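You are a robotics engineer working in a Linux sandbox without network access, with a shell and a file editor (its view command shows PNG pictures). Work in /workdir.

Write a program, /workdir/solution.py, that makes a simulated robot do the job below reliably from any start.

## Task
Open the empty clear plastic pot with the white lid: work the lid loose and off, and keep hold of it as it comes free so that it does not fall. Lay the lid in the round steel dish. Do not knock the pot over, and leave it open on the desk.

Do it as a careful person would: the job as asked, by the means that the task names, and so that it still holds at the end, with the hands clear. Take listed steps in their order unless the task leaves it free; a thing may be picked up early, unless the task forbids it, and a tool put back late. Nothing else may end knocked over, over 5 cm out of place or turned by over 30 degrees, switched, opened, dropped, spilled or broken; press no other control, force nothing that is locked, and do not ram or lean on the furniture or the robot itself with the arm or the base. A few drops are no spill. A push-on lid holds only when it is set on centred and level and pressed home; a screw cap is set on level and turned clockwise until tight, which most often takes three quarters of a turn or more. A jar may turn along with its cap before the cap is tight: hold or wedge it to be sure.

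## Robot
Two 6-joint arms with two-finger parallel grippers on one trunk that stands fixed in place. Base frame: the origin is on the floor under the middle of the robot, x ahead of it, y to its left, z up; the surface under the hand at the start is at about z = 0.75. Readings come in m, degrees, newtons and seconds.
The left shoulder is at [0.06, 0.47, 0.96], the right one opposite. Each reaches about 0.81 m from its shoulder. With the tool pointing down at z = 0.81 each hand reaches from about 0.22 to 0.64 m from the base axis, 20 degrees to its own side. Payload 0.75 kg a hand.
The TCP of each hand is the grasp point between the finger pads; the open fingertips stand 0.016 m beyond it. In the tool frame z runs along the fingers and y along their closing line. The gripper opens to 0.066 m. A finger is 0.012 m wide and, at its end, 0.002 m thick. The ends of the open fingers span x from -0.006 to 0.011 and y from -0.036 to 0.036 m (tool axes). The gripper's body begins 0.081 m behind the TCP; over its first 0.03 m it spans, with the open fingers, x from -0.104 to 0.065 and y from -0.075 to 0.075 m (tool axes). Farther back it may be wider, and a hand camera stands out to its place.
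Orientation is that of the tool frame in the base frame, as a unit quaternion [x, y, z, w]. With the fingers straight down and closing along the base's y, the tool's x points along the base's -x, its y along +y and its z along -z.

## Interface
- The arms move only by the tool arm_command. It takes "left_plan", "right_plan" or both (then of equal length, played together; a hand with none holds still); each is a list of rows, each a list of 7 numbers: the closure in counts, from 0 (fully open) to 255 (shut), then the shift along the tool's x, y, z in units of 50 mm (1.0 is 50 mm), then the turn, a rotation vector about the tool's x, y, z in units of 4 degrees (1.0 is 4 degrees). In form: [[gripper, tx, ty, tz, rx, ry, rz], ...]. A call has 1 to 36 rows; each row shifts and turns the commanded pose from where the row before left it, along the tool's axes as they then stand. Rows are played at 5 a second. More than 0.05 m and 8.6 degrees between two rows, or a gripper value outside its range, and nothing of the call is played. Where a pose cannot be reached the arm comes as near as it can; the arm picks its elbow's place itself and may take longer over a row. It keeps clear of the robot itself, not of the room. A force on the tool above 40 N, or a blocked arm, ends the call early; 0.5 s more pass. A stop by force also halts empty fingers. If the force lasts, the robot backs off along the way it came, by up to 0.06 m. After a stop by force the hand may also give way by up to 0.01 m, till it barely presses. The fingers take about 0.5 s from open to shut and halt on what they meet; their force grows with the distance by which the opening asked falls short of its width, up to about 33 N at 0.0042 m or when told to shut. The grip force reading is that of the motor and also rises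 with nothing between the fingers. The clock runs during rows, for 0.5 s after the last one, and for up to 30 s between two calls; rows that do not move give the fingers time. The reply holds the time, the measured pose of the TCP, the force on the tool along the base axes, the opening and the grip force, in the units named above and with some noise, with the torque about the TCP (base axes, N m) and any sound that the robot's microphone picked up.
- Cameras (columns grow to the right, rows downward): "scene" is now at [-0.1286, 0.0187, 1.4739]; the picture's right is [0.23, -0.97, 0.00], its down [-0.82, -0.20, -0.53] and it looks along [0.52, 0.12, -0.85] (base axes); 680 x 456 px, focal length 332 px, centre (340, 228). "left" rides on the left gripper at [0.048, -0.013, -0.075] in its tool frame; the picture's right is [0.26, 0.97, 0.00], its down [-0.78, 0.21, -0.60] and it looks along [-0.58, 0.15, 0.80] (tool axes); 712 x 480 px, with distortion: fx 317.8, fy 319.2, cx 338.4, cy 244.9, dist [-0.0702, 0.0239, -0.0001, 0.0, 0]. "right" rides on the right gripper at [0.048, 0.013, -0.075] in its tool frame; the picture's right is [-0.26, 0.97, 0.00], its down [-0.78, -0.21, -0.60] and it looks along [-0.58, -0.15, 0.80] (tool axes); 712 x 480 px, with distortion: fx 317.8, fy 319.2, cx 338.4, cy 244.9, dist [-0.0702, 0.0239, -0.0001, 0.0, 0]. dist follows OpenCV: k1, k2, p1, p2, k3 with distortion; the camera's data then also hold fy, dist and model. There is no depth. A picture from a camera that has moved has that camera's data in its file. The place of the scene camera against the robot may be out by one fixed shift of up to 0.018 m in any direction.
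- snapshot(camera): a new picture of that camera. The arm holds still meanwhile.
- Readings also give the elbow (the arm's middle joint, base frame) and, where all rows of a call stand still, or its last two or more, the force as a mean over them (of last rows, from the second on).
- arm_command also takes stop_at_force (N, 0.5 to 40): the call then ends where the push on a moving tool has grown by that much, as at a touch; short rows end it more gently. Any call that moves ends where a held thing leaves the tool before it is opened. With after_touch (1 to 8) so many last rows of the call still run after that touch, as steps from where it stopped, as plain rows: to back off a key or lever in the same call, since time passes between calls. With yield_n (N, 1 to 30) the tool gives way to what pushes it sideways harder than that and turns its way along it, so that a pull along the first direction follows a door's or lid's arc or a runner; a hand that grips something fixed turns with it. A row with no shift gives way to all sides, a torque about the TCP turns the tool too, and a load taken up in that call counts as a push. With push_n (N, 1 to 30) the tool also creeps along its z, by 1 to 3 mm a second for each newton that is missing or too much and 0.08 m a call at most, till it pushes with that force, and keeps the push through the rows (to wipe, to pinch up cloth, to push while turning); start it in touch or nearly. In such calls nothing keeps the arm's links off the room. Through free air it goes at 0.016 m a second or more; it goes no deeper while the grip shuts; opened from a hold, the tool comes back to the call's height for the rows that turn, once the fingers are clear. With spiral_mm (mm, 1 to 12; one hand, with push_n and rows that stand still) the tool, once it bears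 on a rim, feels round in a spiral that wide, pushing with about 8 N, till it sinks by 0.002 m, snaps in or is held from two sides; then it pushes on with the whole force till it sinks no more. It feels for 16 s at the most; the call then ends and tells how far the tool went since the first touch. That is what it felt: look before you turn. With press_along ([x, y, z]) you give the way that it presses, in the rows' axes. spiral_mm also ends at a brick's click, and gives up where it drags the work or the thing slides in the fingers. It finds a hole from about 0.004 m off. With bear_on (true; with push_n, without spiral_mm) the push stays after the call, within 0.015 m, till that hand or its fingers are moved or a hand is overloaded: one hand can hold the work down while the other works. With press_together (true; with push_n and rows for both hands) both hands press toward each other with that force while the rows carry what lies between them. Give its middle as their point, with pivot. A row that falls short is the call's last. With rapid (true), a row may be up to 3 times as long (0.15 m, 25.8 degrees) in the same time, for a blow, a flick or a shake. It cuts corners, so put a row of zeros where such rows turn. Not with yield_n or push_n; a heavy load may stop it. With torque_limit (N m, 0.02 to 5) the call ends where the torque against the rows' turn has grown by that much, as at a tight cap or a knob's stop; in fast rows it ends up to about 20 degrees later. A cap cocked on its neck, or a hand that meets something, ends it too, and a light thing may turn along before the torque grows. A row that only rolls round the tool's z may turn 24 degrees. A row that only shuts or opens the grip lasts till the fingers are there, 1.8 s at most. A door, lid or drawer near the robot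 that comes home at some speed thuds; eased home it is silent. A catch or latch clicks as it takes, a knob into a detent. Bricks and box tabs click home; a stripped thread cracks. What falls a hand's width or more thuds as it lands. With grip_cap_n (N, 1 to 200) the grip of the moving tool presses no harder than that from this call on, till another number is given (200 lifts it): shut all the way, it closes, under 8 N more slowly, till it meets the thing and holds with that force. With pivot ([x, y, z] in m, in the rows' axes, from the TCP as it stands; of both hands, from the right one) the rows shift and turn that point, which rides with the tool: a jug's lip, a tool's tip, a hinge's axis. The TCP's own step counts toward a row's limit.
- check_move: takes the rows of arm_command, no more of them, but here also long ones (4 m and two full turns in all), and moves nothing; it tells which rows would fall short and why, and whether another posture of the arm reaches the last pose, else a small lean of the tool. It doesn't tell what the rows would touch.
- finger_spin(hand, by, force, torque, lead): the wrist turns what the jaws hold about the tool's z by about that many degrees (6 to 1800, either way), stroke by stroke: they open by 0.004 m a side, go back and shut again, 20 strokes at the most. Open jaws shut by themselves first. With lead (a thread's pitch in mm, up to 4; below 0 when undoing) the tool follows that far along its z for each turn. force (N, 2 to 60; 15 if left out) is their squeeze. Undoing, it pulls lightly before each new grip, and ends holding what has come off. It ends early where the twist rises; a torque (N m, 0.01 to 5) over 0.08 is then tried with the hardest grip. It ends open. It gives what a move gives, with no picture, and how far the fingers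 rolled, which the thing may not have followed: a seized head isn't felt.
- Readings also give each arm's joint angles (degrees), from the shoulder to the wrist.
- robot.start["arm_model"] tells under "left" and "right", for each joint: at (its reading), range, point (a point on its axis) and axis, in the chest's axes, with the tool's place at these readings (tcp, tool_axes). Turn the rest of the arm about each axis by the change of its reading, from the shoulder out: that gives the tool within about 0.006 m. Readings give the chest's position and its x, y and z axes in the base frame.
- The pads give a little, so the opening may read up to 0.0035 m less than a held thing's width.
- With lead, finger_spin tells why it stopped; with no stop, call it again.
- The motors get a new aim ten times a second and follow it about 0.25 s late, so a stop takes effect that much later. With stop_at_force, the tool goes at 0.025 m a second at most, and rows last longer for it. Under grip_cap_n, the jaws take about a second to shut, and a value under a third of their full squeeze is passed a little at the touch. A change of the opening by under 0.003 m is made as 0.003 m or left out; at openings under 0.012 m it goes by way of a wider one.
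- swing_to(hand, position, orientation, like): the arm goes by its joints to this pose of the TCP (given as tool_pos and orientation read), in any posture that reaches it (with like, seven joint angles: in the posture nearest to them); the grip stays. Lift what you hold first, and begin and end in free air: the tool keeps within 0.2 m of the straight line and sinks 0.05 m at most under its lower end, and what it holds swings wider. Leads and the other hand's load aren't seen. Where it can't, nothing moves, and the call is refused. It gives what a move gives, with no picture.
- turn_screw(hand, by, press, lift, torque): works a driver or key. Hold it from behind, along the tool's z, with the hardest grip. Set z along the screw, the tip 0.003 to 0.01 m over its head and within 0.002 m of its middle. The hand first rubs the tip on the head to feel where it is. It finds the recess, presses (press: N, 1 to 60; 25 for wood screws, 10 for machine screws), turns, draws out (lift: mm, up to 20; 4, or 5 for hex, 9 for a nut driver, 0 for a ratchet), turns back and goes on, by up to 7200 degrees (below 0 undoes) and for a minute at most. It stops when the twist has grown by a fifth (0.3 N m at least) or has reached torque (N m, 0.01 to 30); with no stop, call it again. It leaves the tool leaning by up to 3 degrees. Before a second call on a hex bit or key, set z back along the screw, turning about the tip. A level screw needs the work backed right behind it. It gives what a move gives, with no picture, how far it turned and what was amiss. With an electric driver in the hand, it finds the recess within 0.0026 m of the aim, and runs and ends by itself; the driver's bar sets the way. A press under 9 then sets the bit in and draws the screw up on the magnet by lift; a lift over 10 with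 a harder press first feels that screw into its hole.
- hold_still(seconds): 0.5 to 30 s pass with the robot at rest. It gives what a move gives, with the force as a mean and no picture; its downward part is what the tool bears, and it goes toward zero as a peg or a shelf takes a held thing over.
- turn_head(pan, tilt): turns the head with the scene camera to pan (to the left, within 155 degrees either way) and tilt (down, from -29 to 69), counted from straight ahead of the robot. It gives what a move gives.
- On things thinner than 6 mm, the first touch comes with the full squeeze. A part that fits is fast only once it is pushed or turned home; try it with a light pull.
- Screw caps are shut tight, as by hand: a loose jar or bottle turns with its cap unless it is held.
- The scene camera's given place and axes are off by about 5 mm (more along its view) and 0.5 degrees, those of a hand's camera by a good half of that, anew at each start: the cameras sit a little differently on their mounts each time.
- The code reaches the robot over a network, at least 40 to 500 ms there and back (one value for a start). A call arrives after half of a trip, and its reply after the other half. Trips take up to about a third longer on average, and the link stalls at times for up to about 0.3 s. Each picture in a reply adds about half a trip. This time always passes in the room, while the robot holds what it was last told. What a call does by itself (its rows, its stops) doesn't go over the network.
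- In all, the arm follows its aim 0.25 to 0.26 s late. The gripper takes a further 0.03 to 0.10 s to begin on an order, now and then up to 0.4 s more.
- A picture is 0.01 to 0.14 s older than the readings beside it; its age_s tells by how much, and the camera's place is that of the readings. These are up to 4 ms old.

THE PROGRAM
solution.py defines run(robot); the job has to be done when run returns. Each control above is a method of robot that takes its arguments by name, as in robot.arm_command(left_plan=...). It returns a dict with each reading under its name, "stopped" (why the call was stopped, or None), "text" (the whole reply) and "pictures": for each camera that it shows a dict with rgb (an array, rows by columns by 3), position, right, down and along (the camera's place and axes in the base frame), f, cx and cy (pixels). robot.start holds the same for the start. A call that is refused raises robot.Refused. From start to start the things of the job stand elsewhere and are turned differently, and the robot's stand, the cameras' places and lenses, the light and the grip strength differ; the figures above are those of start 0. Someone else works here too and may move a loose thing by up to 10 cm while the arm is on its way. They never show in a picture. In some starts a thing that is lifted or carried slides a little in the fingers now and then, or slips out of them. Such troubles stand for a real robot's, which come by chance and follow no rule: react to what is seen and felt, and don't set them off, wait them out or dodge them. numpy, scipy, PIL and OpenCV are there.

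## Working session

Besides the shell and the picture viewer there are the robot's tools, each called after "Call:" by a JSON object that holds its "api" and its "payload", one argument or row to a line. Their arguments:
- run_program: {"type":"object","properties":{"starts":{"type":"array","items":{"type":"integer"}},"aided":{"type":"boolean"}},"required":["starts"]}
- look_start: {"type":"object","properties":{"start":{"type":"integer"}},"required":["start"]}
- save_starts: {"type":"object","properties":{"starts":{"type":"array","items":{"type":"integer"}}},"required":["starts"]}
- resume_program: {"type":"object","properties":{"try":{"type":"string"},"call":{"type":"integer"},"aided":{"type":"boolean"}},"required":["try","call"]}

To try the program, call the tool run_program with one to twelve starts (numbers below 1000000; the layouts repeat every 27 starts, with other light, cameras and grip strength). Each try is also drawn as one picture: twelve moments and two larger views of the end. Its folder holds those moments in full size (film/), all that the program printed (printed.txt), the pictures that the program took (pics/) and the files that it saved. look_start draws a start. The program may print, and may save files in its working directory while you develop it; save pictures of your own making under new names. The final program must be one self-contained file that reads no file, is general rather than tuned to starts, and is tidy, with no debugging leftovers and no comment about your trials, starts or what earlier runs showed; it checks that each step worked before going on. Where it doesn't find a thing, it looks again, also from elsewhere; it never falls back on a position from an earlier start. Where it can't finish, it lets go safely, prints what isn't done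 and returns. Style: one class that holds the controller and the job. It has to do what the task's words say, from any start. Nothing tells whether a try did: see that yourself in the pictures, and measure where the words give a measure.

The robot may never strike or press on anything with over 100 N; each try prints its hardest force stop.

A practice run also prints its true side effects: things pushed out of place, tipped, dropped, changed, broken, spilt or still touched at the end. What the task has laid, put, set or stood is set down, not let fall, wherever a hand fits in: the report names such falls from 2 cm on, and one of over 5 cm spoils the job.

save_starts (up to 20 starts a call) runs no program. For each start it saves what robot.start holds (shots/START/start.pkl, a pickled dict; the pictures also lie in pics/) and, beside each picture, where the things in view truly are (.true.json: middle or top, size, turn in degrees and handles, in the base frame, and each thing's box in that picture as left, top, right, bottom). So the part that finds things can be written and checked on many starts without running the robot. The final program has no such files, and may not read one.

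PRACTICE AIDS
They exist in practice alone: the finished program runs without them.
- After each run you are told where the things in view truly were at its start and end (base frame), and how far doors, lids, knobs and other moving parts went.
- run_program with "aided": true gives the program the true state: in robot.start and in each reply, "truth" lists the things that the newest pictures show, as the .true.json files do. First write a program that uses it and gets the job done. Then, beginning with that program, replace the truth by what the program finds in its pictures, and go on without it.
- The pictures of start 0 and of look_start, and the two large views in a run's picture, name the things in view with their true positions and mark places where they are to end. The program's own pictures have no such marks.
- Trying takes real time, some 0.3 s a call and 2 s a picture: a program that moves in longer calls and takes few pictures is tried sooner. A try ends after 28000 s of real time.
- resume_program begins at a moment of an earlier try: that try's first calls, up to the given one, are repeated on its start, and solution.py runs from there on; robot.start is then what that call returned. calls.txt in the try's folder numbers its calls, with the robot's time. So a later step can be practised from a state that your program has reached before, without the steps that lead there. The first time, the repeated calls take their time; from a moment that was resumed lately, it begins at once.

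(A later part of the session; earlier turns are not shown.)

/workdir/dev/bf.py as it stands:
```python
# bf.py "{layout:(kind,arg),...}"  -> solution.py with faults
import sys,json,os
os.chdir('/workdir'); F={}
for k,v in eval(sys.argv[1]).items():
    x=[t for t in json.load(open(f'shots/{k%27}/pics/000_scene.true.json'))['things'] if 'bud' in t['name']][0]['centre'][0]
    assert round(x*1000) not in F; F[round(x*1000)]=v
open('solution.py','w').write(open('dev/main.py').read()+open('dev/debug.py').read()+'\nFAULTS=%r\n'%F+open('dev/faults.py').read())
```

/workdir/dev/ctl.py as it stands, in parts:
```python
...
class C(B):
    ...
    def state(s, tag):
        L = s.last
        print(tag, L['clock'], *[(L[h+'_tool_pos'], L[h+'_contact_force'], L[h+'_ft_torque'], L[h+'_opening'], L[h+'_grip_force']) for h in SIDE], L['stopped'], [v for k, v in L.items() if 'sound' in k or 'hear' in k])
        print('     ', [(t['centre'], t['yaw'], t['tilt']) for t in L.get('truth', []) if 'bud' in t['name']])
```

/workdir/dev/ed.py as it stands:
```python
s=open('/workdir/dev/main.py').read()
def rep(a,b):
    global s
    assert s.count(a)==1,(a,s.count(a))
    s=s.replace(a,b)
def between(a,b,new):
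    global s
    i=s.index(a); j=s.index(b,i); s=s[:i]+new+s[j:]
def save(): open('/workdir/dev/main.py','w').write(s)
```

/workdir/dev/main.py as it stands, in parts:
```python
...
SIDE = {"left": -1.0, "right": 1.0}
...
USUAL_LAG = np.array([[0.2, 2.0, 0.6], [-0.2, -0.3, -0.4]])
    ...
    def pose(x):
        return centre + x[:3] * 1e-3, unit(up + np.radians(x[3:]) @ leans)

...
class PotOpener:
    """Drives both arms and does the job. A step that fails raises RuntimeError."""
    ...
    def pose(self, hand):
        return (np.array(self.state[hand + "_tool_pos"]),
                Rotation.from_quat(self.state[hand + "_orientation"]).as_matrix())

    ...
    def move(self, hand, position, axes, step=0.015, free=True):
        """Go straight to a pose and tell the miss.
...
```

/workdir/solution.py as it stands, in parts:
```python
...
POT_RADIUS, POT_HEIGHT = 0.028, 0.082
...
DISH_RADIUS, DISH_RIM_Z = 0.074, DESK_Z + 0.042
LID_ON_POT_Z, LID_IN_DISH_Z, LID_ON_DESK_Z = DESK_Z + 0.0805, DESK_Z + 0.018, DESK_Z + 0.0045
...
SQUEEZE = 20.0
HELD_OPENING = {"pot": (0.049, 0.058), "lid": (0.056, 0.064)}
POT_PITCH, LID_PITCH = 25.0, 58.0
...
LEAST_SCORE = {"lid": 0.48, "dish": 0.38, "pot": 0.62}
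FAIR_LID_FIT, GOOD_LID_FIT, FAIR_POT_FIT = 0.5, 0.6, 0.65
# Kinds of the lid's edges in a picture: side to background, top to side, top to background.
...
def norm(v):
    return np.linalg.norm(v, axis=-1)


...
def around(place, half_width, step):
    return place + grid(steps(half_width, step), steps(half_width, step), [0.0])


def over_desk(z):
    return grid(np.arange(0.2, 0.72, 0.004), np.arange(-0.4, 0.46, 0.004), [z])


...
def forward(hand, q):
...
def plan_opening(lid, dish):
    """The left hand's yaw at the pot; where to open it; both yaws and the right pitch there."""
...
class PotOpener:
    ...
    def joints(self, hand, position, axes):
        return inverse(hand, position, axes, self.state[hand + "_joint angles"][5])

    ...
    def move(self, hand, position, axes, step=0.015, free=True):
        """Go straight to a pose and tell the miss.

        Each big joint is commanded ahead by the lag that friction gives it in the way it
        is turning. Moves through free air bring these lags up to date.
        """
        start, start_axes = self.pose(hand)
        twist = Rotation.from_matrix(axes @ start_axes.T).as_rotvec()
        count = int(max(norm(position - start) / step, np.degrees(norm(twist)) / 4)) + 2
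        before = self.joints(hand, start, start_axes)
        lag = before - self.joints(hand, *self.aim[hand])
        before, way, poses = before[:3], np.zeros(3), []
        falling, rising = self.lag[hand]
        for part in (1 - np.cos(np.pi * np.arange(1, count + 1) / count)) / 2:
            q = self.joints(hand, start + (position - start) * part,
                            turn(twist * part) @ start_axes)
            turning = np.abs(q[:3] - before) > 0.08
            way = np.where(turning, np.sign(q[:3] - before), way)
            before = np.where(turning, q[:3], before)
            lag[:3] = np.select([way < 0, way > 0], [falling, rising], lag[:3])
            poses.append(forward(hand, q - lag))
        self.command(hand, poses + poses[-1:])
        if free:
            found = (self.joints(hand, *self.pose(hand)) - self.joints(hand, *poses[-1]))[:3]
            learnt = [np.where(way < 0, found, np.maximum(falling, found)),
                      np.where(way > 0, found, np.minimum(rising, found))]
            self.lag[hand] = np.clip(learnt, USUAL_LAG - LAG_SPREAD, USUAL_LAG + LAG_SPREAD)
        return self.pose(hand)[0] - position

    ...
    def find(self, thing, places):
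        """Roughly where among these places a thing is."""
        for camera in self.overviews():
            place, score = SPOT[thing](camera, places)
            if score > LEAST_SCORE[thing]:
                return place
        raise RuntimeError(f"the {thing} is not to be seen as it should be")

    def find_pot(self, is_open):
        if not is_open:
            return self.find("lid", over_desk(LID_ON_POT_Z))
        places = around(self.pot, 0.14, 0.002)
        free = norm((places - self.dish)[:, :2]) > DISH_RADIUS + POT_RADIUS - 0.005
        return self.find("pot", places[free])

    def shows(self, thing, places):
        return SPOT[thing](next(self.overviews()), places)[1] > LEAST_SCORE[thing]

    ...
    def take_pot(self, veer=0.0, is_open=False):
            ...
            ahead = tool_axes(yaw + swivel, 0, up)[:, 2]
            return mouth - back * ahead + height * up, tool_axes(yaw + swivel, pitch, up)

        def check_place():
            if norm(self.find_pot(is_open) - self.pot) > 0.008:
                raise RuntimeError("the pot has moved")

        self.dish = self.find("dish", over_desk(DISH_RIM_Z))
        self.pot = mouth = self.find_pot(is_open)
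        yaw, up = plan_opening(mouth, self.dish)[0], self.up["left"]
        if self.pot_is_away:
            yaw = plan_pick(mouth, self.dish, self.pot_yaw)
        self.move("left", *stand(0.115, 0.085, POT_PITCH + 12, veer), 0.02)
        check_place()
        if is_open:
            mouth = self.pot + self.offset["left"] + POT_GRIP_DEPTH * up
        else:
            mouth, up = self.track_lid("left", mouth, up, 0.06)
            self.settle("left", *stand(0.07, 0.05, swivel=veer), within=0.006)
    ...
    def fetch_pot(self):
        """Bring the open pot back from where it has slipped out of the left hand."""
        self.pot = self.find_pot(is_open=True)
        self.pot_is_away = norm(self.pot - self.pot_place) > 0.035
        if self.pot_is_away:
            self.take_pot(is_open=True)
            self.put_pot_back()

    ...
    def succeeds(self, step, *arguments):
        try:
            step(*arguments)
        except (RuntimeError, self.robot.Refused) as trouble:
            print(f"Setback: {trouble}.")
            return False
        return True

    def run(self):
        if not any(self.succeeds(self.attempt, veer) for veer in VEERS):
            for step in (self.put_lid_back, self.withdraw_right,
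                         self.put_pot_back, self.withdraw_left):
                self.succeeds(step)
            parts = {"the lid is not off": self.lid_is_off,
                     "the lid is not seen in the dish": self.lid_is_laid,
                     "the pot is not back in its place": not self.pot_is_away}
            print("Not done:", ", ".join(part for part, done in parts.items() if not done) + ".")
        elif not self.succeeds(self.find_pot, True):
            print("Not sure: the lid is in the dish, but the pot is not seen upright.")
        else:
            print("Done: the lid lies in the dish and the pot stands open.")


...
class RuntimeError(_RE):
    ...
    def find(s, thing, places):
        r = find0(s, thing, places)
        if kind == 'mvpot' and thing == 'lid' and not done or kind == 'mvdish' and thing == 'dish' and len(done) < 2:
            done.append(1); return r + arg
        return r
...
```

```bash
cd /workdir; awk '/injected/{f=1} f' runs/018_start6/log.txt | grep -v "look\|spot_dish\|spot_lid" | sed 's/dish\[.*//; s/lid\[.*//; s/  */ /g' | sed -n 6,38p | cut -c1-165
```

```text
 spot_pot [0.4622 0.065 0.8305] 0.82
 spot_pot [0.4622 0.065 0.8305] 0.83
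 plan -75.20472950048908 [0.4522 0.055 0.8305] -95.0 75.0 58.0
#71 105.1 move left [0.4483 0.1779 0.9175] miss [-1.3 -0.4 0.7] lag [0.04 0.07 0.95] b-50 F [-12. 6. 2.] op 0.066 0.066 pot[0.444, 0.065, 0.791] t0 
 spot_pot [0.4642 0.063 0.8305] 0.76
#73 108.3 move left [0.4387 0.1261 0.7904] miss [ 2.4 1.8 -0.8] lag [-0.24 0.1 0.55] b-53 F [-9. 5. 8.] op 0.066 0.066 pot[0.394, 0.083, 0.791] t0 
#74 109.5 move left [0.4364 0.1248 0.7902] miss [ 0.1 0.5 -1. ] lag [-0.28 0.28 0.07] b-53 F [ 4. -2. 4.] op 0.066 0.066 pot[0.393, 0.081, 0.791] t0 
 pot [0.444 0.0517 0.8275] 0.69
#76 111.4 move left [0.4403 0.083 0.7898] miss [-2.7 -1.1 -1.1] lag [-0.02 0.16 0.82] b-50 F [-11. 7. 7.] op 0.066 0.066 pot[0.384, 0.05, 0.791] t0 
#77 112.6 move left [0.4417 0.083 0.7898] miss [-1.3 -1.1 -1.1] lag [0.2 0.36 0.75] b-50 F [-12. 5. 6.] op 0.066 0.066 pot[0.384, 0.05, 0.791] t0 
 pot [0.4373 0.0655 0.8274] 0.68
#79 114.7 move left [0.4401 0.0663 0.7897] miss [ 1.3 0.2 -0.7] lag [-0.23 0.49 0.23] b-48 F [-11. 8. 8.] op 0.066 0.066 pot[0.379, 0.042, 0.791] t0 
#80 117.9 GRIP left 255 [0.4394, 0.0661, 0.7889] 0.0 4.8 pot[0.379, 0.042, 0.791] t0 
#81 119.5 GRIP left 0 [0.4406, 0.0658, 0.7899] 0.066 0.0 pot[0.379, 0.042, 0.791] t0 
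TROUBLE the left hand has missed the pot
#82 122.7 move left [0.4357 0.1246 0.8057] miss [ 0.7 -0.9 -4.2] lag [ 0.44 2.51 -0.03] b-52 F [ 11. -7. -11.] op 0.066 0.066 pot[0.379, 0.042, 0.791] t0 
#83 125.5 move left [0.4338 0.1285 0.9401] miss [-1.9 3.9 0.1] lag [0.02 2.06 0.86] b-51 F [-0. 1. -8.] op 0.066 0.066 pot[0.379, 0.042, 0.791] t0 
#84 128.3 move left [0.4217 0.3425 0.9833] miss [1.7 2.5 3.3] lag [ 0.1 1.66 -0.42] b-56 F [13. -0. -5.] op 0.066 0.066 pot[0.379, 0.042, 0.791] t0 
 spot_pot [0.3942 0.041 0.8305] 0.77
 spot_pot [ 0.2742 -0.043 0.8305] 0.83
 plan -85.0 [ 0.2742 -0.043 0.8305] -85.0 85.0 58.0
#91 135.0 move left [0.2615 0.0681 0.9209] miss [-0.1 -2.2 4.1] lag [-0.13 0.24 0.72] b-24 F [-6. 11. 1.] op 0.066 0.066 pot[0.379, 0.042, 0.791] t0 
 spot_pot [ 0.2742 -0.043 0.8305] 0.82
#93 137.5 move left [0.2509 0.028 0.8153] miss [ 2.6 11.7 24.1] lag [-1.44 -6.34 3.11] b-42 F [-4. 9. 8.] op 0.066 0.066 pot[0.379, 0.042, 0.791] t0 
#94 138.7 move left [0.2573 0.0177 0.8232] miss [ 9. 1.4 32. ] lag [-1.53 -7.28 3.71] b-48 F [-4. 8. 9.] op 0.066 0.066 pot[0.379, 0.042, 0.791] t0 
#95 140.3 move left [0.2562 0.0162 0.8263] miss [ 7.9 -0.1 35.1] lag [-1.51 -7.25 3.73] b-48 F [-5. 8. 8.] op 0.066 0.066 pot[0.379, 0.042, 0.791] t0 
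#96 141.9 move left [0.2534 0.0152 0.8273] miss [ 5.1 -1.1 36.1] lag [-1.34 -7.4 3.71] b-48 F [-5. 6. 6.] op 0.066 0.066 pot[0.379, 0.042, 0.791] t0 
TROUBLE the left hand does not get to its place
#97 145.2 move left [0.2622 0.076 0.902 ] miss [15.7 1.2 54.7] lag [-1.3 -6.82 0.47] b-50 F [ 6. -10. -10.] op 0.066 0.066 pot[0.379, 0.042, 0.791] t0 
#98 147.0 move left [0.2643 0.0623 0.9985] miss [ 2.1 -13.7 58.5] lag [-0.76 -5.21 -1.06] b-44 F [ 1. 0. -11.] op 0.066 0.066 pot[0.379, 0.042, 0.791] t0 
#99 150.6 move left [0.415 0.3236 1.0326] miss [ -5. -16.4 52.6] lag [ 0.07 -5.73 -4.52] b-63 F [-12. -3. -2.] op 0.066 0.066 pot[0.379, 0.042, 0.791] t0 
#101 152.4 move left [0.4302 0.338 1.02 ] miss [10.2 -2. 40. ] lag [ 0.03 -5.87 -5.04] b-56 F [ 3. -0. 5.] op 0.066 0.066 pot[0.379, 0.042, 0.791] t0 
 spot_pot [ 0.2742 -0.045 0.8305] 0.82
```

```bash
cd /workdir; cat dev/main.py > solution.py; cat >> solution.py <<'E'
def run(robot):
    s = PotOpener.__new__(PotOpener); s.robot, s.state = robot, robot.start
    s.aim = {h: s.pose(h) for h in SIDE}; s.closure = dict.fromkeys(SIDE, 0); s.lag = {h: USUAL_LAG.copy() for h in SIDE}
    p, R = s.pose('left')
    print(s.move('left', np.array([.25,.02,.79]), R)); print([l[:420] for l in s.state['text'].split('\n') if not l.startswith(('left_','right_','chest','head'))], s.state['stopped'], [k for k in s.state if not k.startswith(('left_','right_'))])
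    print(s.move('left', p, R))
    p, R = s.pose('right')
    print(s.move('right', np.array([.62,.1,1.03]), R)); print([l[:420] for l in s.state['text'].split('\n') if not l.startswith(('left_','right_','chest','head'))])
    print(s.move('right', p, R))
E
```

```text
(no output)
```

Call:
{"api": "resume_program", "payload": {
  "try": "018_start6",
  "call": 92
}}

```text
start 6: the program crashed; ended at 138 s after 1 calls; force stops 0; side effects: bud pot was pushed out of place; picture: runs/019_start6/film.png
truly, at the start (base frame, m): cotton bud pot middle [0.545, 0.143, 0.791], turned 61.0 degrees; dish top [0.529, -0.061, 0.764], turned -62.0 degrees; bud pot lid middle [0.545, 0.143, 0.831], turned 61.0 degrees; steel parts dish middle [0.529, -0.061, 0.771], turned -62.0 degrees; dust brush middle [0.642, 0.236, 0.755], turned -79.0 degrees; screwdriver bit middle [0.657, -0.027, 0.759], turned to 0.0 degrees (shut 0.0, open 360.0); tighten key middle [0.665, 0.026, 0.77], slid to -0.0 (shut 0.0, open 0.002); unscrew key middle [0.669, 0.047, 0.77], slid to -0.0 (shut 0.0, open 0.002); electric screwdriver middle [0.671, 0.059, 0.759], turned -99.0 degrees; paste spreader middle [0.725, 0.22, 0.754], turned -106.0 degrees; red solid state drive middle [0.7, -0.115, 0.753], turned 104.0 degrees; spare memory module middle [0.705, 0.34, 0.752], turned -109.0 degrees
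truly, at the end (base frame, m): cotton bud pot middle [0.379, 0.042, 0.791], turned -3.0 degrees; dish top [0.529, -0.061, 0.764], turned -62.0 degrees; steel parts dish middle [0.529, -0.061, 0.771], turned -62.0 degrees; bud pot lid middle [0.531, -0.067, 0.768], turned 33.0 degrees; upper memory module middle [0.485, -0.569, 0.846], turned -95.0 degrees; lower memory module middle [0.484, -0.579, 0.843], turned -95.0 degrees; power supply middle [0.603, -0.454, 0.775], turned -137.0 degrees; mainboard middle [0.516, -0.6, 0.801], turned -95.0 degrees; screwdriver bit middle [0.657, -0.027, 0.759], turned to 0.0 degrees (shut 0.0, open 360.0); electric screwdriver middle [0.671, 0.059, 0.759], turned -99.0 degrees; dust brush middle [0.642, 0.236, 0.755], turned -79.0 degrees
truly, parts that move: screwdriver bit turns from 0 (shut) to 360 (open) degrees: 0 at the start, 0 to 0 on the way, 0 at the end; tighten key slides from 0 (shut) to 2 (open) mm: -0 at the start, -0 to -0 on the way, -0 at the end; unscrew key slides from 0 (shut) to 2 (open) mm: -0 at the start, -0 to -0 on the way, -0 at the end; short flex cable turns from -60 (shut) to 60 (open) degrees: -0 at the start, -0 to -0 on the way, -0 at the end; aerial lead turns from -60 (shut) to 60 (open) degrees: -0.1 at the start, -0.1 to -0.1 on the way, -0.1 at the end; test key slides from 0 (shut) to 2 (open) mm: -0 at the start, -0 to -0 on the way, -0 at the end; control key slides from 0 (shut) to 3 (open) mm: -0 at the start, -0 to -0 on the way, -0 at the end; menu key slides from 0 (shut) to 3 (open) mm: -0 at the start, -0 to -0 on the way, -0 at the end
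Traceback (most recent call last):
  File "solution.py", line 916, in run
    print(s.move('left', np.array([.25,.02,.79]), R)); print([l[:420] for l in s.state['text'].split('\n') if not l.startswith(('left_','right_','chest','head'))], s.state['stopped'], [k for k in s.state if not k.startswith(('left_','right_'))])
          ~~~~~~^^^^^^^^^^^^^^^^^^^^^^^^^^^^^^^^^^^^
  File "solution.py", line 522, in move
    self.command(hand, poses + poses[-1:])
    ~~~~~~~~~~~~^^^^^^^^^^^^^^^^^^^^^^^^^^
  File "solution.py", line 496, in command
    self.popped |= "pop" in self.state["text"]
    ^^^^^^^^^^^
AttributeError: 'PotOpener' object has no attribute 'popped'
```

```bash
cd /workdir; sed -i "s/    p, R = s.pose('left')/    s.popped = False; p, R = s.pose('left')/" solution.py
```

```text
(no output)
```

Call:
{"api": "resume_program", "payload": {
  "try": "018_start6",
  "call": 92
}}

```text
start 6: the program ran to its end; ended at 154 s after 4 calls; force stops 0; side effects: bud pot was pushed out of place; picture: runs/020_start6/film.png
truly, at the start (base frame, m): cotton bud pot middle [0.545, 0.143, 0.791], turned 61.0 degrees; dish top [0.529, -0.061, 0.764], turned -62.0 degrees; bud pot lid middle [0.545, 0.143, 0.831], turned 61.0 degrees; steel parts dish middle [0.529, -0.061, 0.771], turned -62.0 degrees; dust brush middle [0.642, 0.236, 0.755], turned -79.0 degrees; screwdriver bit middle [0.657, -0.027, 0.759], turned to 0.0 degrees (shut 0.0, open 360.0); tighten key middle [0.665, 0.026, 0.77], slid to -0.0 (shut 0.0, open 0.002); unscrew key middle [0.669, 0.047, 0.77], slid to -0.0 (shut 0.0, open 0.002); electric screwdriver middle [0.671, 0.059, 0.759], turned -99.0 degrees; paste spreader middle [0.725, 0.22, 0.754], turned -106.0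 degrees; red solid state drive middle [0.7, -0.115, 0.753], turned 104.0 degrees; spare memory module middle [0.705, 0.34, 0.752], turned -109.0 degrees
truly, at the end (base frame, m): cotton bud pot middle [0.379, 0.042, 0.791], turned -3.0 degrees; dish top [0.529, -0.061, 0.764], turned -62.0 degrees; bud pot lid middle [0.531, -0.067, 0.768], turned 33.0 degrees; steel parts dish middle [0.529, -0.061, 0.771], turned -62.0 degrees; upper memory module middle [0.485, -0.569, 0.846], turned -95.0 degrees; power supply middle [0.603, -0.454, 0.775], turned -137.0 degrees; mainboard middle [0.516, -0.6, 0.801], turned -95.0 degrees; wide flex cable middle [0.444, -0.658, 0.843], turned to 0.0 degrees (shut -60.0, open 60.0); screwdriver bit middle [0.657, -0.027, 0.759], turned to 0.0 degrees (shut 0.0, open 360.0)
truly, parts that move: screwdriver bit turns from 0 (shut) to 360 (open) degrees: 0 at the start, 0 to 0 on the way, 0 at the end; tighten key slides from 0 (shut) to 2 (open) mm: -0 at the start, -0 to -0 on the way, -0 at the end; unscrew key slides from 0 (shut) to 2 (open) mm: -0 at the start, -0 to -0 on the way, -0 at the end; wide flex cable turns from -60 (shut) to 60 (open) degrees: 0 at the start, 0 to 0 on the way, 0 at the end; test key slides from 0 (shut) to 2 (open) mm: -0 at the start, -0 to -0 on the way, -0 at the end; control key slides from 0 (shut) to 3 (open) mm: -0 at the start, -0 to -0 on the way, -0 at the end; shift key slides from 0 (shut) to 3 (open) mm: -0 at the start, -0 to -0 on the way, -0 at the end; menu key slides from 0 (shut) to 3 (open) mm: -0 at the start, -0 to -0 on the way, -0 at the end
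[0.0026 0.0048 0.0153]
['clock: 137.5', "left hand out of reach, approached as far as the arm can: row 9 (row 9: the arm would meet the robot's body; short by 0.006 m and 0.0 degrees)", "left joints allow a turn about the tool's z of: [0.0, -140.0]"] None ['stopped', 'text', 'clock', 'left hand out of reach, approached as far as the arm can', "left joints allow a turn about the tool's z of", 'chest position', 'chest axes', 'head pan, tilt', 'pictures']
[-0.0009  0.0009  0.023 ]
[-0.082  -0.0835 -0.0401]
['clock: 148.0', "right joints allow a turn about the tool's z of: [0.0, 0.0]"]
[-0.0018 -0.0018  0.0088]
```

```bash
cd /workdir; python3 - <<'E'
exec(open('dev/ed.py').read())
rep('''        if free:
            found =''','''        if "out of reach" in self.state["text"]:
            self.aim[hand] = forward(hand, self.joints(hand, *self.pose(hand)) - lag)
        elif free:
            found =''')
between("    def find_pot(","    def shows(",'''    def find_open_pot(self):
        places = around(self.pot, 0.12, 0.002)
        free = norm((places - self.dish)[:, :2]) > DISH_RADIUS + POT_RADIUS - 0.005
        self.pot = self.find("pot", places[free & (norm(places - self.pot) < 0.12)])

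''')
rep('''            if norm(self.find_pot(is_open) - self.pot) > 0.008:
''','''            seen = self.find("pot" if is_open else "lid", around(self.pot, width, 0.003))
            if norm(seen - self.pot) > 0.008:
''')
rep('''        self.pot = mouth = self.find_pot(is_open)
        yaw, up = plan_opening(mouth, self.dish)[0], self.up["left"]
''','''        if not is_open:
            self.pot = self.find("lid", over_desk(LID_ON_POT_Z))
        mouth, up, width = self.pot, self.up["left"], 0.03 if is_open else 0.12
        yaw = plan_opening(mouth, self.dish)[0]
''')
rep('''            if not is_open:
                check_place()
''','''            check_place()
''')
rep('''        self.pot = self.find_pot(is_open=True)
''','''        self.find_open_pot()
''')
rep("self.succeeds(self.find_pot, True)","self.succeeds(self.find_open_pot)")
rep("0.5, 0.6, 0.65","0.5, 0.6, 0.71")
save()
E
python3 dev/bf.py "{6:('pot2',0.02),9:('pot2',0.06),13:('deep',0.018),4:('pot',0.04)}"; sed -i 's/"pot": (0.049,/"pot": (0.046,/' solution.py
```

```text
(no output)
```

Call:
{"api": "run_program", "payload": {
  "starts": [6,9,13,4],
  "aided": true
}}

```text
start 6: the program ran to its end; ended at 163 s after 115 calls; force stops 0; side effects: none; picture: runs/021_start6/film.png
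truly, at the start (base frame, m): cotton bud pot middle [0.545, 0.143, 0.791], turned 61.0 degrees; dish top [0.529, -0.061, 0.764], turned -62.0 degrees; bud pot lid middle [0.545, 0.143, 0.831], turned 61.0 degrees; steel parts dish middle [0.529, -0.061, 0.771], turned -62.0 degrees; dust brush middle [0.642, 0.236, 0.755], turned -79.0 degrees; screwdriver bit middle [0.657, -0.027, 0.759], turned to 0.0 degrees (shut 0.0, open 360.0); tighten key middle [0.665, 0.026, 0.77], slid to -0.0 (shut 0.0, open 0.002); unscrew key middle [0.669, 0.047, 0.77], slid to -0.0 (shut 0.0, open 0.002); electric screwdriver middle [0.671, 0.059, 0.759], turned -99.0 degrees; paste spreader middle [0.725, 0.22, 0.754], turned -106.0 degrees; red solid state drive middle [0.7, -0.115, 0.753], turned 104.0 degrees; spare memory module middle [0.705, 0.34, 0.752], turned -109.0 degrees
truly, at the end (base frame, m): cotton bud pot middle [0.549, 0.14, 0.791], turned 72.0 degrees; dish top [0.529, -0.061, 0.764], turned -62.0 degrees; dust brush middle [0.642, 0.236, 0.755], turned -79.0 degrees; upper memory module middle [0.485, -0.569, 0.846], turned -95.0 degrees; returned memory module middle [0.685, 0.405, 0.752], turned -76.0 degrees; lower memory module middle [0.484, -0.579, 0.843], turned -95.0 degrees; spare memory module middle [0.705, 0.34, 0.752], turned -109.0 degrees; bud pot lid middle [0.529, -0.065, 0.768], turned 33.0 degrees; power supply middle [0.603, -0.454, 0.775], turned -137.0 degrees; paste spreader middle [0.725, 0.22, 0.754], turned -106.0 degrees; steel parts dish middle [0.529, -0.061, 0.771], turned -62.0 degrees; mainboard middle [0.516, -0.6, 0.801], turned -95.0 degrees; electric screwdriver middle [0.671, 0.059, 0.759], turned -99.0 degrees; unscrew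 key middle [0.669, 0.047, 0.77], slid to -0.0 (shut 0.0, open 0.002)
truly, parts that move: screwdriver bit turns from 0 (shut) to 360 (open) degrees: 0 at the start, 0 to 0 on the way, 0 at the end; tighten key slides from 0 (shut) to 2 (open) mm: -0 at the start, -0 to -0 on the way, -0 at the end; unscrew key slides from 0 (shut) to 2 (open) mm: -0 at the start, -0 to -0 on the way, -0 at the end; short flex cable turns from -60 (shut) to 60 (open) degrees: -0 at the start, -0 to -0 on the way, -0 at the end; aerial lead turns from -60 (shut) to 60 (open) degrees: -0.1 at the start, -0.1 to -0.1 on the way, -0.1 at the end; test key slides from 0 (shut) to 2 (open) mm: -0 at the start, -0 to -0 on the way, -0 at the end; control key slides from 0 (shut) to 3 (open) mm: -0 at the start, -0 to -0 on the way, -0 at the end; menu key slides from 0 (shut) to 3 (open) mm: -0 at the start, -0 to -0 on the way, -0 at the end
FAULT pot2 0.02
Setback: injected loss.
Setback: the pot is not to be seen as it should be.
Done: the lid lies in the dish and the pot stands open.

start 9: the program ran to its end; ended at 180 s after 108 calls; force stops 0; side effects: none; picture: runs/021_start9/film.png
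truly, at the start (base frame, m): cotton bud pot middle [0.521, 0.23, 0.791], turned -113.0 degrees; dish top [0.539, -0.044, 0.764], turned 102.0 degrees; bud pot lid middle [0.521, 0.23, 0.831], turned -113.0 degrees; steel parts dish middle [0.539, -0.044, 0.771], turned 102.0 degrees; screwdriver bit middle [0.657, 0.023, 0.759], turned to 0.0 degrees (shut 0.0, open 360.0); tighten key middle [0.665, 0.076, 0.77], slid to -0.0 (shut 0.0, open 0.002); unscrew key middle [0.669, 0.097, 0.77], slid to -0.0 (shut 0.0, open 0.002); electric screwdriver middle [0.671, 0.109, 0.759], turned -99.0 degrees; dust brush middle [0.642, 0.286, 0.755], turned -79.0 degrees; red solid state drive middle [0.7, -0.065, 0.753], turned 104.0 degrees
truly, at the end (base frame, m): cotton bud pot middle [0.524, 0.228, 0.791], turned -94.0 degrees; dish top [0.539, -0.044, 0.764], turned 102.0 degrees; upper memory module middle [0.485, -0.519, 0.846], turned -95.0 degrees; dust brush middle [0.642, 0.286, 0.755], turned -79.0 degrees; lower memory module middle [0.484, -0.529, 0.843], turned -95.0 degrees; returned memory module middle [0.685, 0.455, 0.752], turned -76.0 degrees; spare memory module middle [0.705, 0.39, 0.752], turned -109.0 degrees; mainboard middle [0.516, -0.55, 0.801], turned -95.0 degrees; power supply middle [0.603, -0.404, 0.775], turned -137.0 degrees; paste spreader middle [0.725, 0.27, 0.754], turned -106.0 degrees; electric screwdriver middle [0.671, 0.109, 0.759], turned -99.0 degrees; unscrew key middle [0.669, 0.097, 0.77], slid to -0.0 (shut 0.0, open 0.002); bud pot lid middle [0.542, -0.055, 0.768], turned -156.0 degrees; tighten key middle [0.665, 0.076, 0.77], slid to -0.0 (shut 0.0, open 0.002); steel parts dish middle [0.539, -0.044, 0.771],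 turned 102.0 degrees
truly, parts that move: screwdriver bit turns from 0 (shut) to 360 (open) degrees: 0 at the start, 0 to 0 on the way, 0 at the end; tighten key slides from 0 (shut) to 2 (open) mm: -0 at the start, -0 to -0 on the way, -0 at the end; unscrew key slides from 0 (shut) to 2 (open) mm: -0 at the start, -0 to -0 on the way, -0 at the end; short flex cable turns from -60 (shut) to 60 (open) degrees: -0 at the start, -0 to -0 on the way, -0 at the end; aerial lead turns from -60 (shut) to 60 (open) degrees: -0.1 at the start, -0.1 to -0.1 on the way, -0.1 at the end; test key slides from 0 (shut) to 2 (open) mm: -0 at the start, -0 to -0 on the way, -0 at the end; wide flex cable turns from -60 (shut) to 60 (open) degrees: 0 at the start, 0 to 0 on the way, 0 at the end; control key slides from 0 (shut) to 3 (open) mm: -0 at the start, -0 to -0 on the way, -0 at the end
FAULT pot2 0.06
Setback: injected loss.
Setback: the pot is not to be seen as it should be.
Done: the lid lies in the dish and the pot stands open.

start 13: the program ran to its end; ended at 167 s after 101 calls; force stops 0; side effects: none; picture: runs/021_start13/film.png
truly, at the start (base frame, m): cotton bud pot middle [0.363, 0.134, 0.791], turned -149.0 degrees; dish top [0.422, 0.0, 0.764], turned 90.0 degrees; steel parts dish middle [0.422, 0.0, 0.771], turned 90.0 degrees; bud pot lid middle [0.363, 0.134, 0.831], turned -149.0 degrees; screwdriver bit middle [0.607, 0.023, 0.759], turned to 0.0 degrees (shut 0.0, open 360.0); tighten key middle [0.615, 0.076, 0.77], slid to -0.0 (shut 0.0, open 0.002); red solid state drive middle [0.65, -0.065, 0.753], turned 104.0 degrees; electric screwdriver middle [0.621, 0.109, 0.759], turned -99.0 degrees; dust brush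 middle [0.592, 0.286, 0.755], turned -79.0 degrees; control key middle [0.685, -0.216, 0.77], slid to -0.0 (shut 0.0, open 0.003); menu key middle [0.687, -0.24, 0.77], slid to -0.0 (shut 0.0, open 0.003); shift key middle [0.705, -0.225, 0.771], slid to -0.0 (shut 0.0, open 0.003); aerial lead middle [0.406, -0.48, 0.83], turned to -0.1 degrees (shut -60.0, open 60.0); alt key middle [0.688, -0.264, 0.77], slid to -0.0 (shut 0.0, open 0.003); power supply middle [0.553, -0.404, 0.775], turned -137.0 degrees
truly, at the end (base frame, m): cotton bud pot middle [0.376, 0.128, 0.791], turned -148.0 degrees; dish top [0.422, 0.0, 0.764], turned 90.0 degrees; dust brush middle [0.592, 0.286, 0.755], turned -79.0 degrees; upper memory module middle [0.435, -0.519, 0.846], turned -95.0 degrees; lower memory module middle [0.434, -0.529, 0.843], turned -95.0 degrees; spare memory module middle [0.655, 0.39, 0.752], turned -109.0 degrees; returned memory module middle [0.635, 0.455, 0.752], turned -76.0 degrees; long flex cable middle [0.368, -0.582, 0.833], turned to 0.1 degrees (shut -60.0, open 60.0); power supply middle [0.553, -0.404, 0.775], turned -137.0 degrees; paste spreader middle [0.675, 0.27, 0.754], turned -106.0 degrees; mainboard middle [0.466, -0.55, 0.801], turned -95.0 degrees; wide flex cable middle [0.394, -0.608, 0.843], turned to 0.0 degrees (shut -60.0, open 60.0); electric screwdriver middle [0.621, 0.109, 0.759], turned -99.0 degrees; bud pot lid middle [0.424, -0.004, 0.768], turned -140.0 degrees; steel parts dish middle [0.422, 0.0, 0.771], turned 90.0 degrees; test key middle [0.773, 0.22, 0.786], slid to -0.0 (shut 0.0, open 0.002)
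truly, parts that move: screwdriver bit turns from 0 (shut) to 360 (open) degrees: 0 at the start, 0 to 0 on the way, 0 at the end; tighten key slides from 0 (shut) to 2 (open) mm: -0 at the start, -0 to -0 on the way, -0 at the end; control key slides from 0 (shut) to 3 (open) mm: -0 at the start, -0 to -0 on the way, -0 at the end; menu key slides from 0 (shut) to 3 (open) mm: -0 at the start, -0 to -0 on the way, -0 at the end; shift key slides from 0 (shut) to 3 (open) mm: -0 at the start, -0 to -0 on the way, -0 at the end; aerial lead turns from -60 (shut) to 60 (open) degrees: -0.1 at the start, -0.1 to -0.1 on the way, -0.1 at the end; alt key slides from 0 (shut) to 3 (open) mm: -0 at the start, -0 to -0 on the way, -0 at the end; long flex cable turns from -60 (shut) to 60 (open) degrees: 0.1 at the start, 0.1 to 0.1 on the way, 0.1 at the end
FAULT deep 0.018
Setback: the right hand does not get round the lid.
Done: the lid lies in the dish and the pot stands open.

start 4: the program ran to its end; ended at 140 s after 95 calls; force stops 0; side effects: none; picture: runs/021_start4/film.png
truly, at the start (base frame, m): cotton bud pot middle [0.454, 0.116, 0.791], turned 19.0 degrees; dish top [0.464, -0.091, 0.764], turned -167.0 degrees; bud pot lid middle [0.454, 0.116, 0.831], turned 19.0 degrees; steel parts dish middle [0.464, -0.091, 0.771], turned -167.0 degrees; dust brush middle [0.642, 0.236, 0.755], turned -79.0 degrees; screwdriver bit middle [0.657, -0.027, 0.759], turned to 0.0 degrees (shut 0.0, open 360.0); tighten key middle [0.665, 0.026, 0.77], slid to -0.0 (shut 0.0, open 0.002); unscrew key middle [0.669, 0.047, 0.77], slid to -0.0 (shut 0.0, open 0.002)
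truly, at the end (base frame, m): cotton bud pot middle [0.454, 0.118, 0.791], turned 20.0 degrees; dish top [0.464, -0.091, 0.764], turned -167.0 degrees; dust brush middle [0.642, 0.236, 0.755], turned -79.0 degrees; upper memory module middle [0.485, -0.569, 0.846], turned -95.0 degrees; returned memory module middle [0.685, 0.405, 0.752], turned -76.0 degrees; bud pot lid middle [0.468, -0.098, 0.768], turned -1.0 degrees; lower memory module middle [0.484, -0.579, 0.843], turned -95.0 degrees; spare memory module middle [0.705, 0.34, 0.752], turned -109.0 degrees; steel parts dish middle [0.464, -0.091, 0.771], turned -167.0 degrees; power supply middle [0.603, -0.454, 0.775], turned -137.0 degrees; paste spreader middle [0.725, 0.22, 0.754], turned -106.0 degrees; mainboard middle [0.516, -0.6, 0.801], turned -95.0 degrees; electric screwdriver middle [0.671, 0.059, 0.759], turned -99.0 degrees; unscrew key middle [0.669, 0.047, 0.77], slid to -0.0 (shut 0.0, open 0.002)
truly, parts that move: screwdriver bit turns from 0 (shut) to 360 (open) degrees: 0 at the start, 0 to 0 on the way, 0 at the end; tighten key slides from 0 (shut) to 2 (open) mm: -0 at the start, -0 to -0 on the way, -0 at the end; unscrew key slides from 0 (shut) to 2 (open) mm: -0 at the start, -0 to -0 on the way, -0 at the end; aerial lead turns from -60 (shut) to 60 (open) degrees: -0.1 at the start, -0.1 to -0.1 on the way, -0.1 at the end; upper front memory clip turns from 0 (shut) to 10 (open) degrees: 0 at the start, 0 to 0 on the way, 0 at the end; lower front memory clip turns from 0 (shut) to 10 (open) degrees: 0 at the start, 0 to 0 on the way, 0 at the end; copper cooler screw turns from 0 (shut) to 1080 (open) degrees: 0 at the start, 0 to 0 on the way, 0 at the end; short flex cable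 turns from -60 (shut) to 60 (open) degrees: -0 at the start, -0 to -0 on the way, -0 at the end
FAULT pot 0.04
Setback: injected loss.
Done: the lid lies in the dish and the pot stands open.
```

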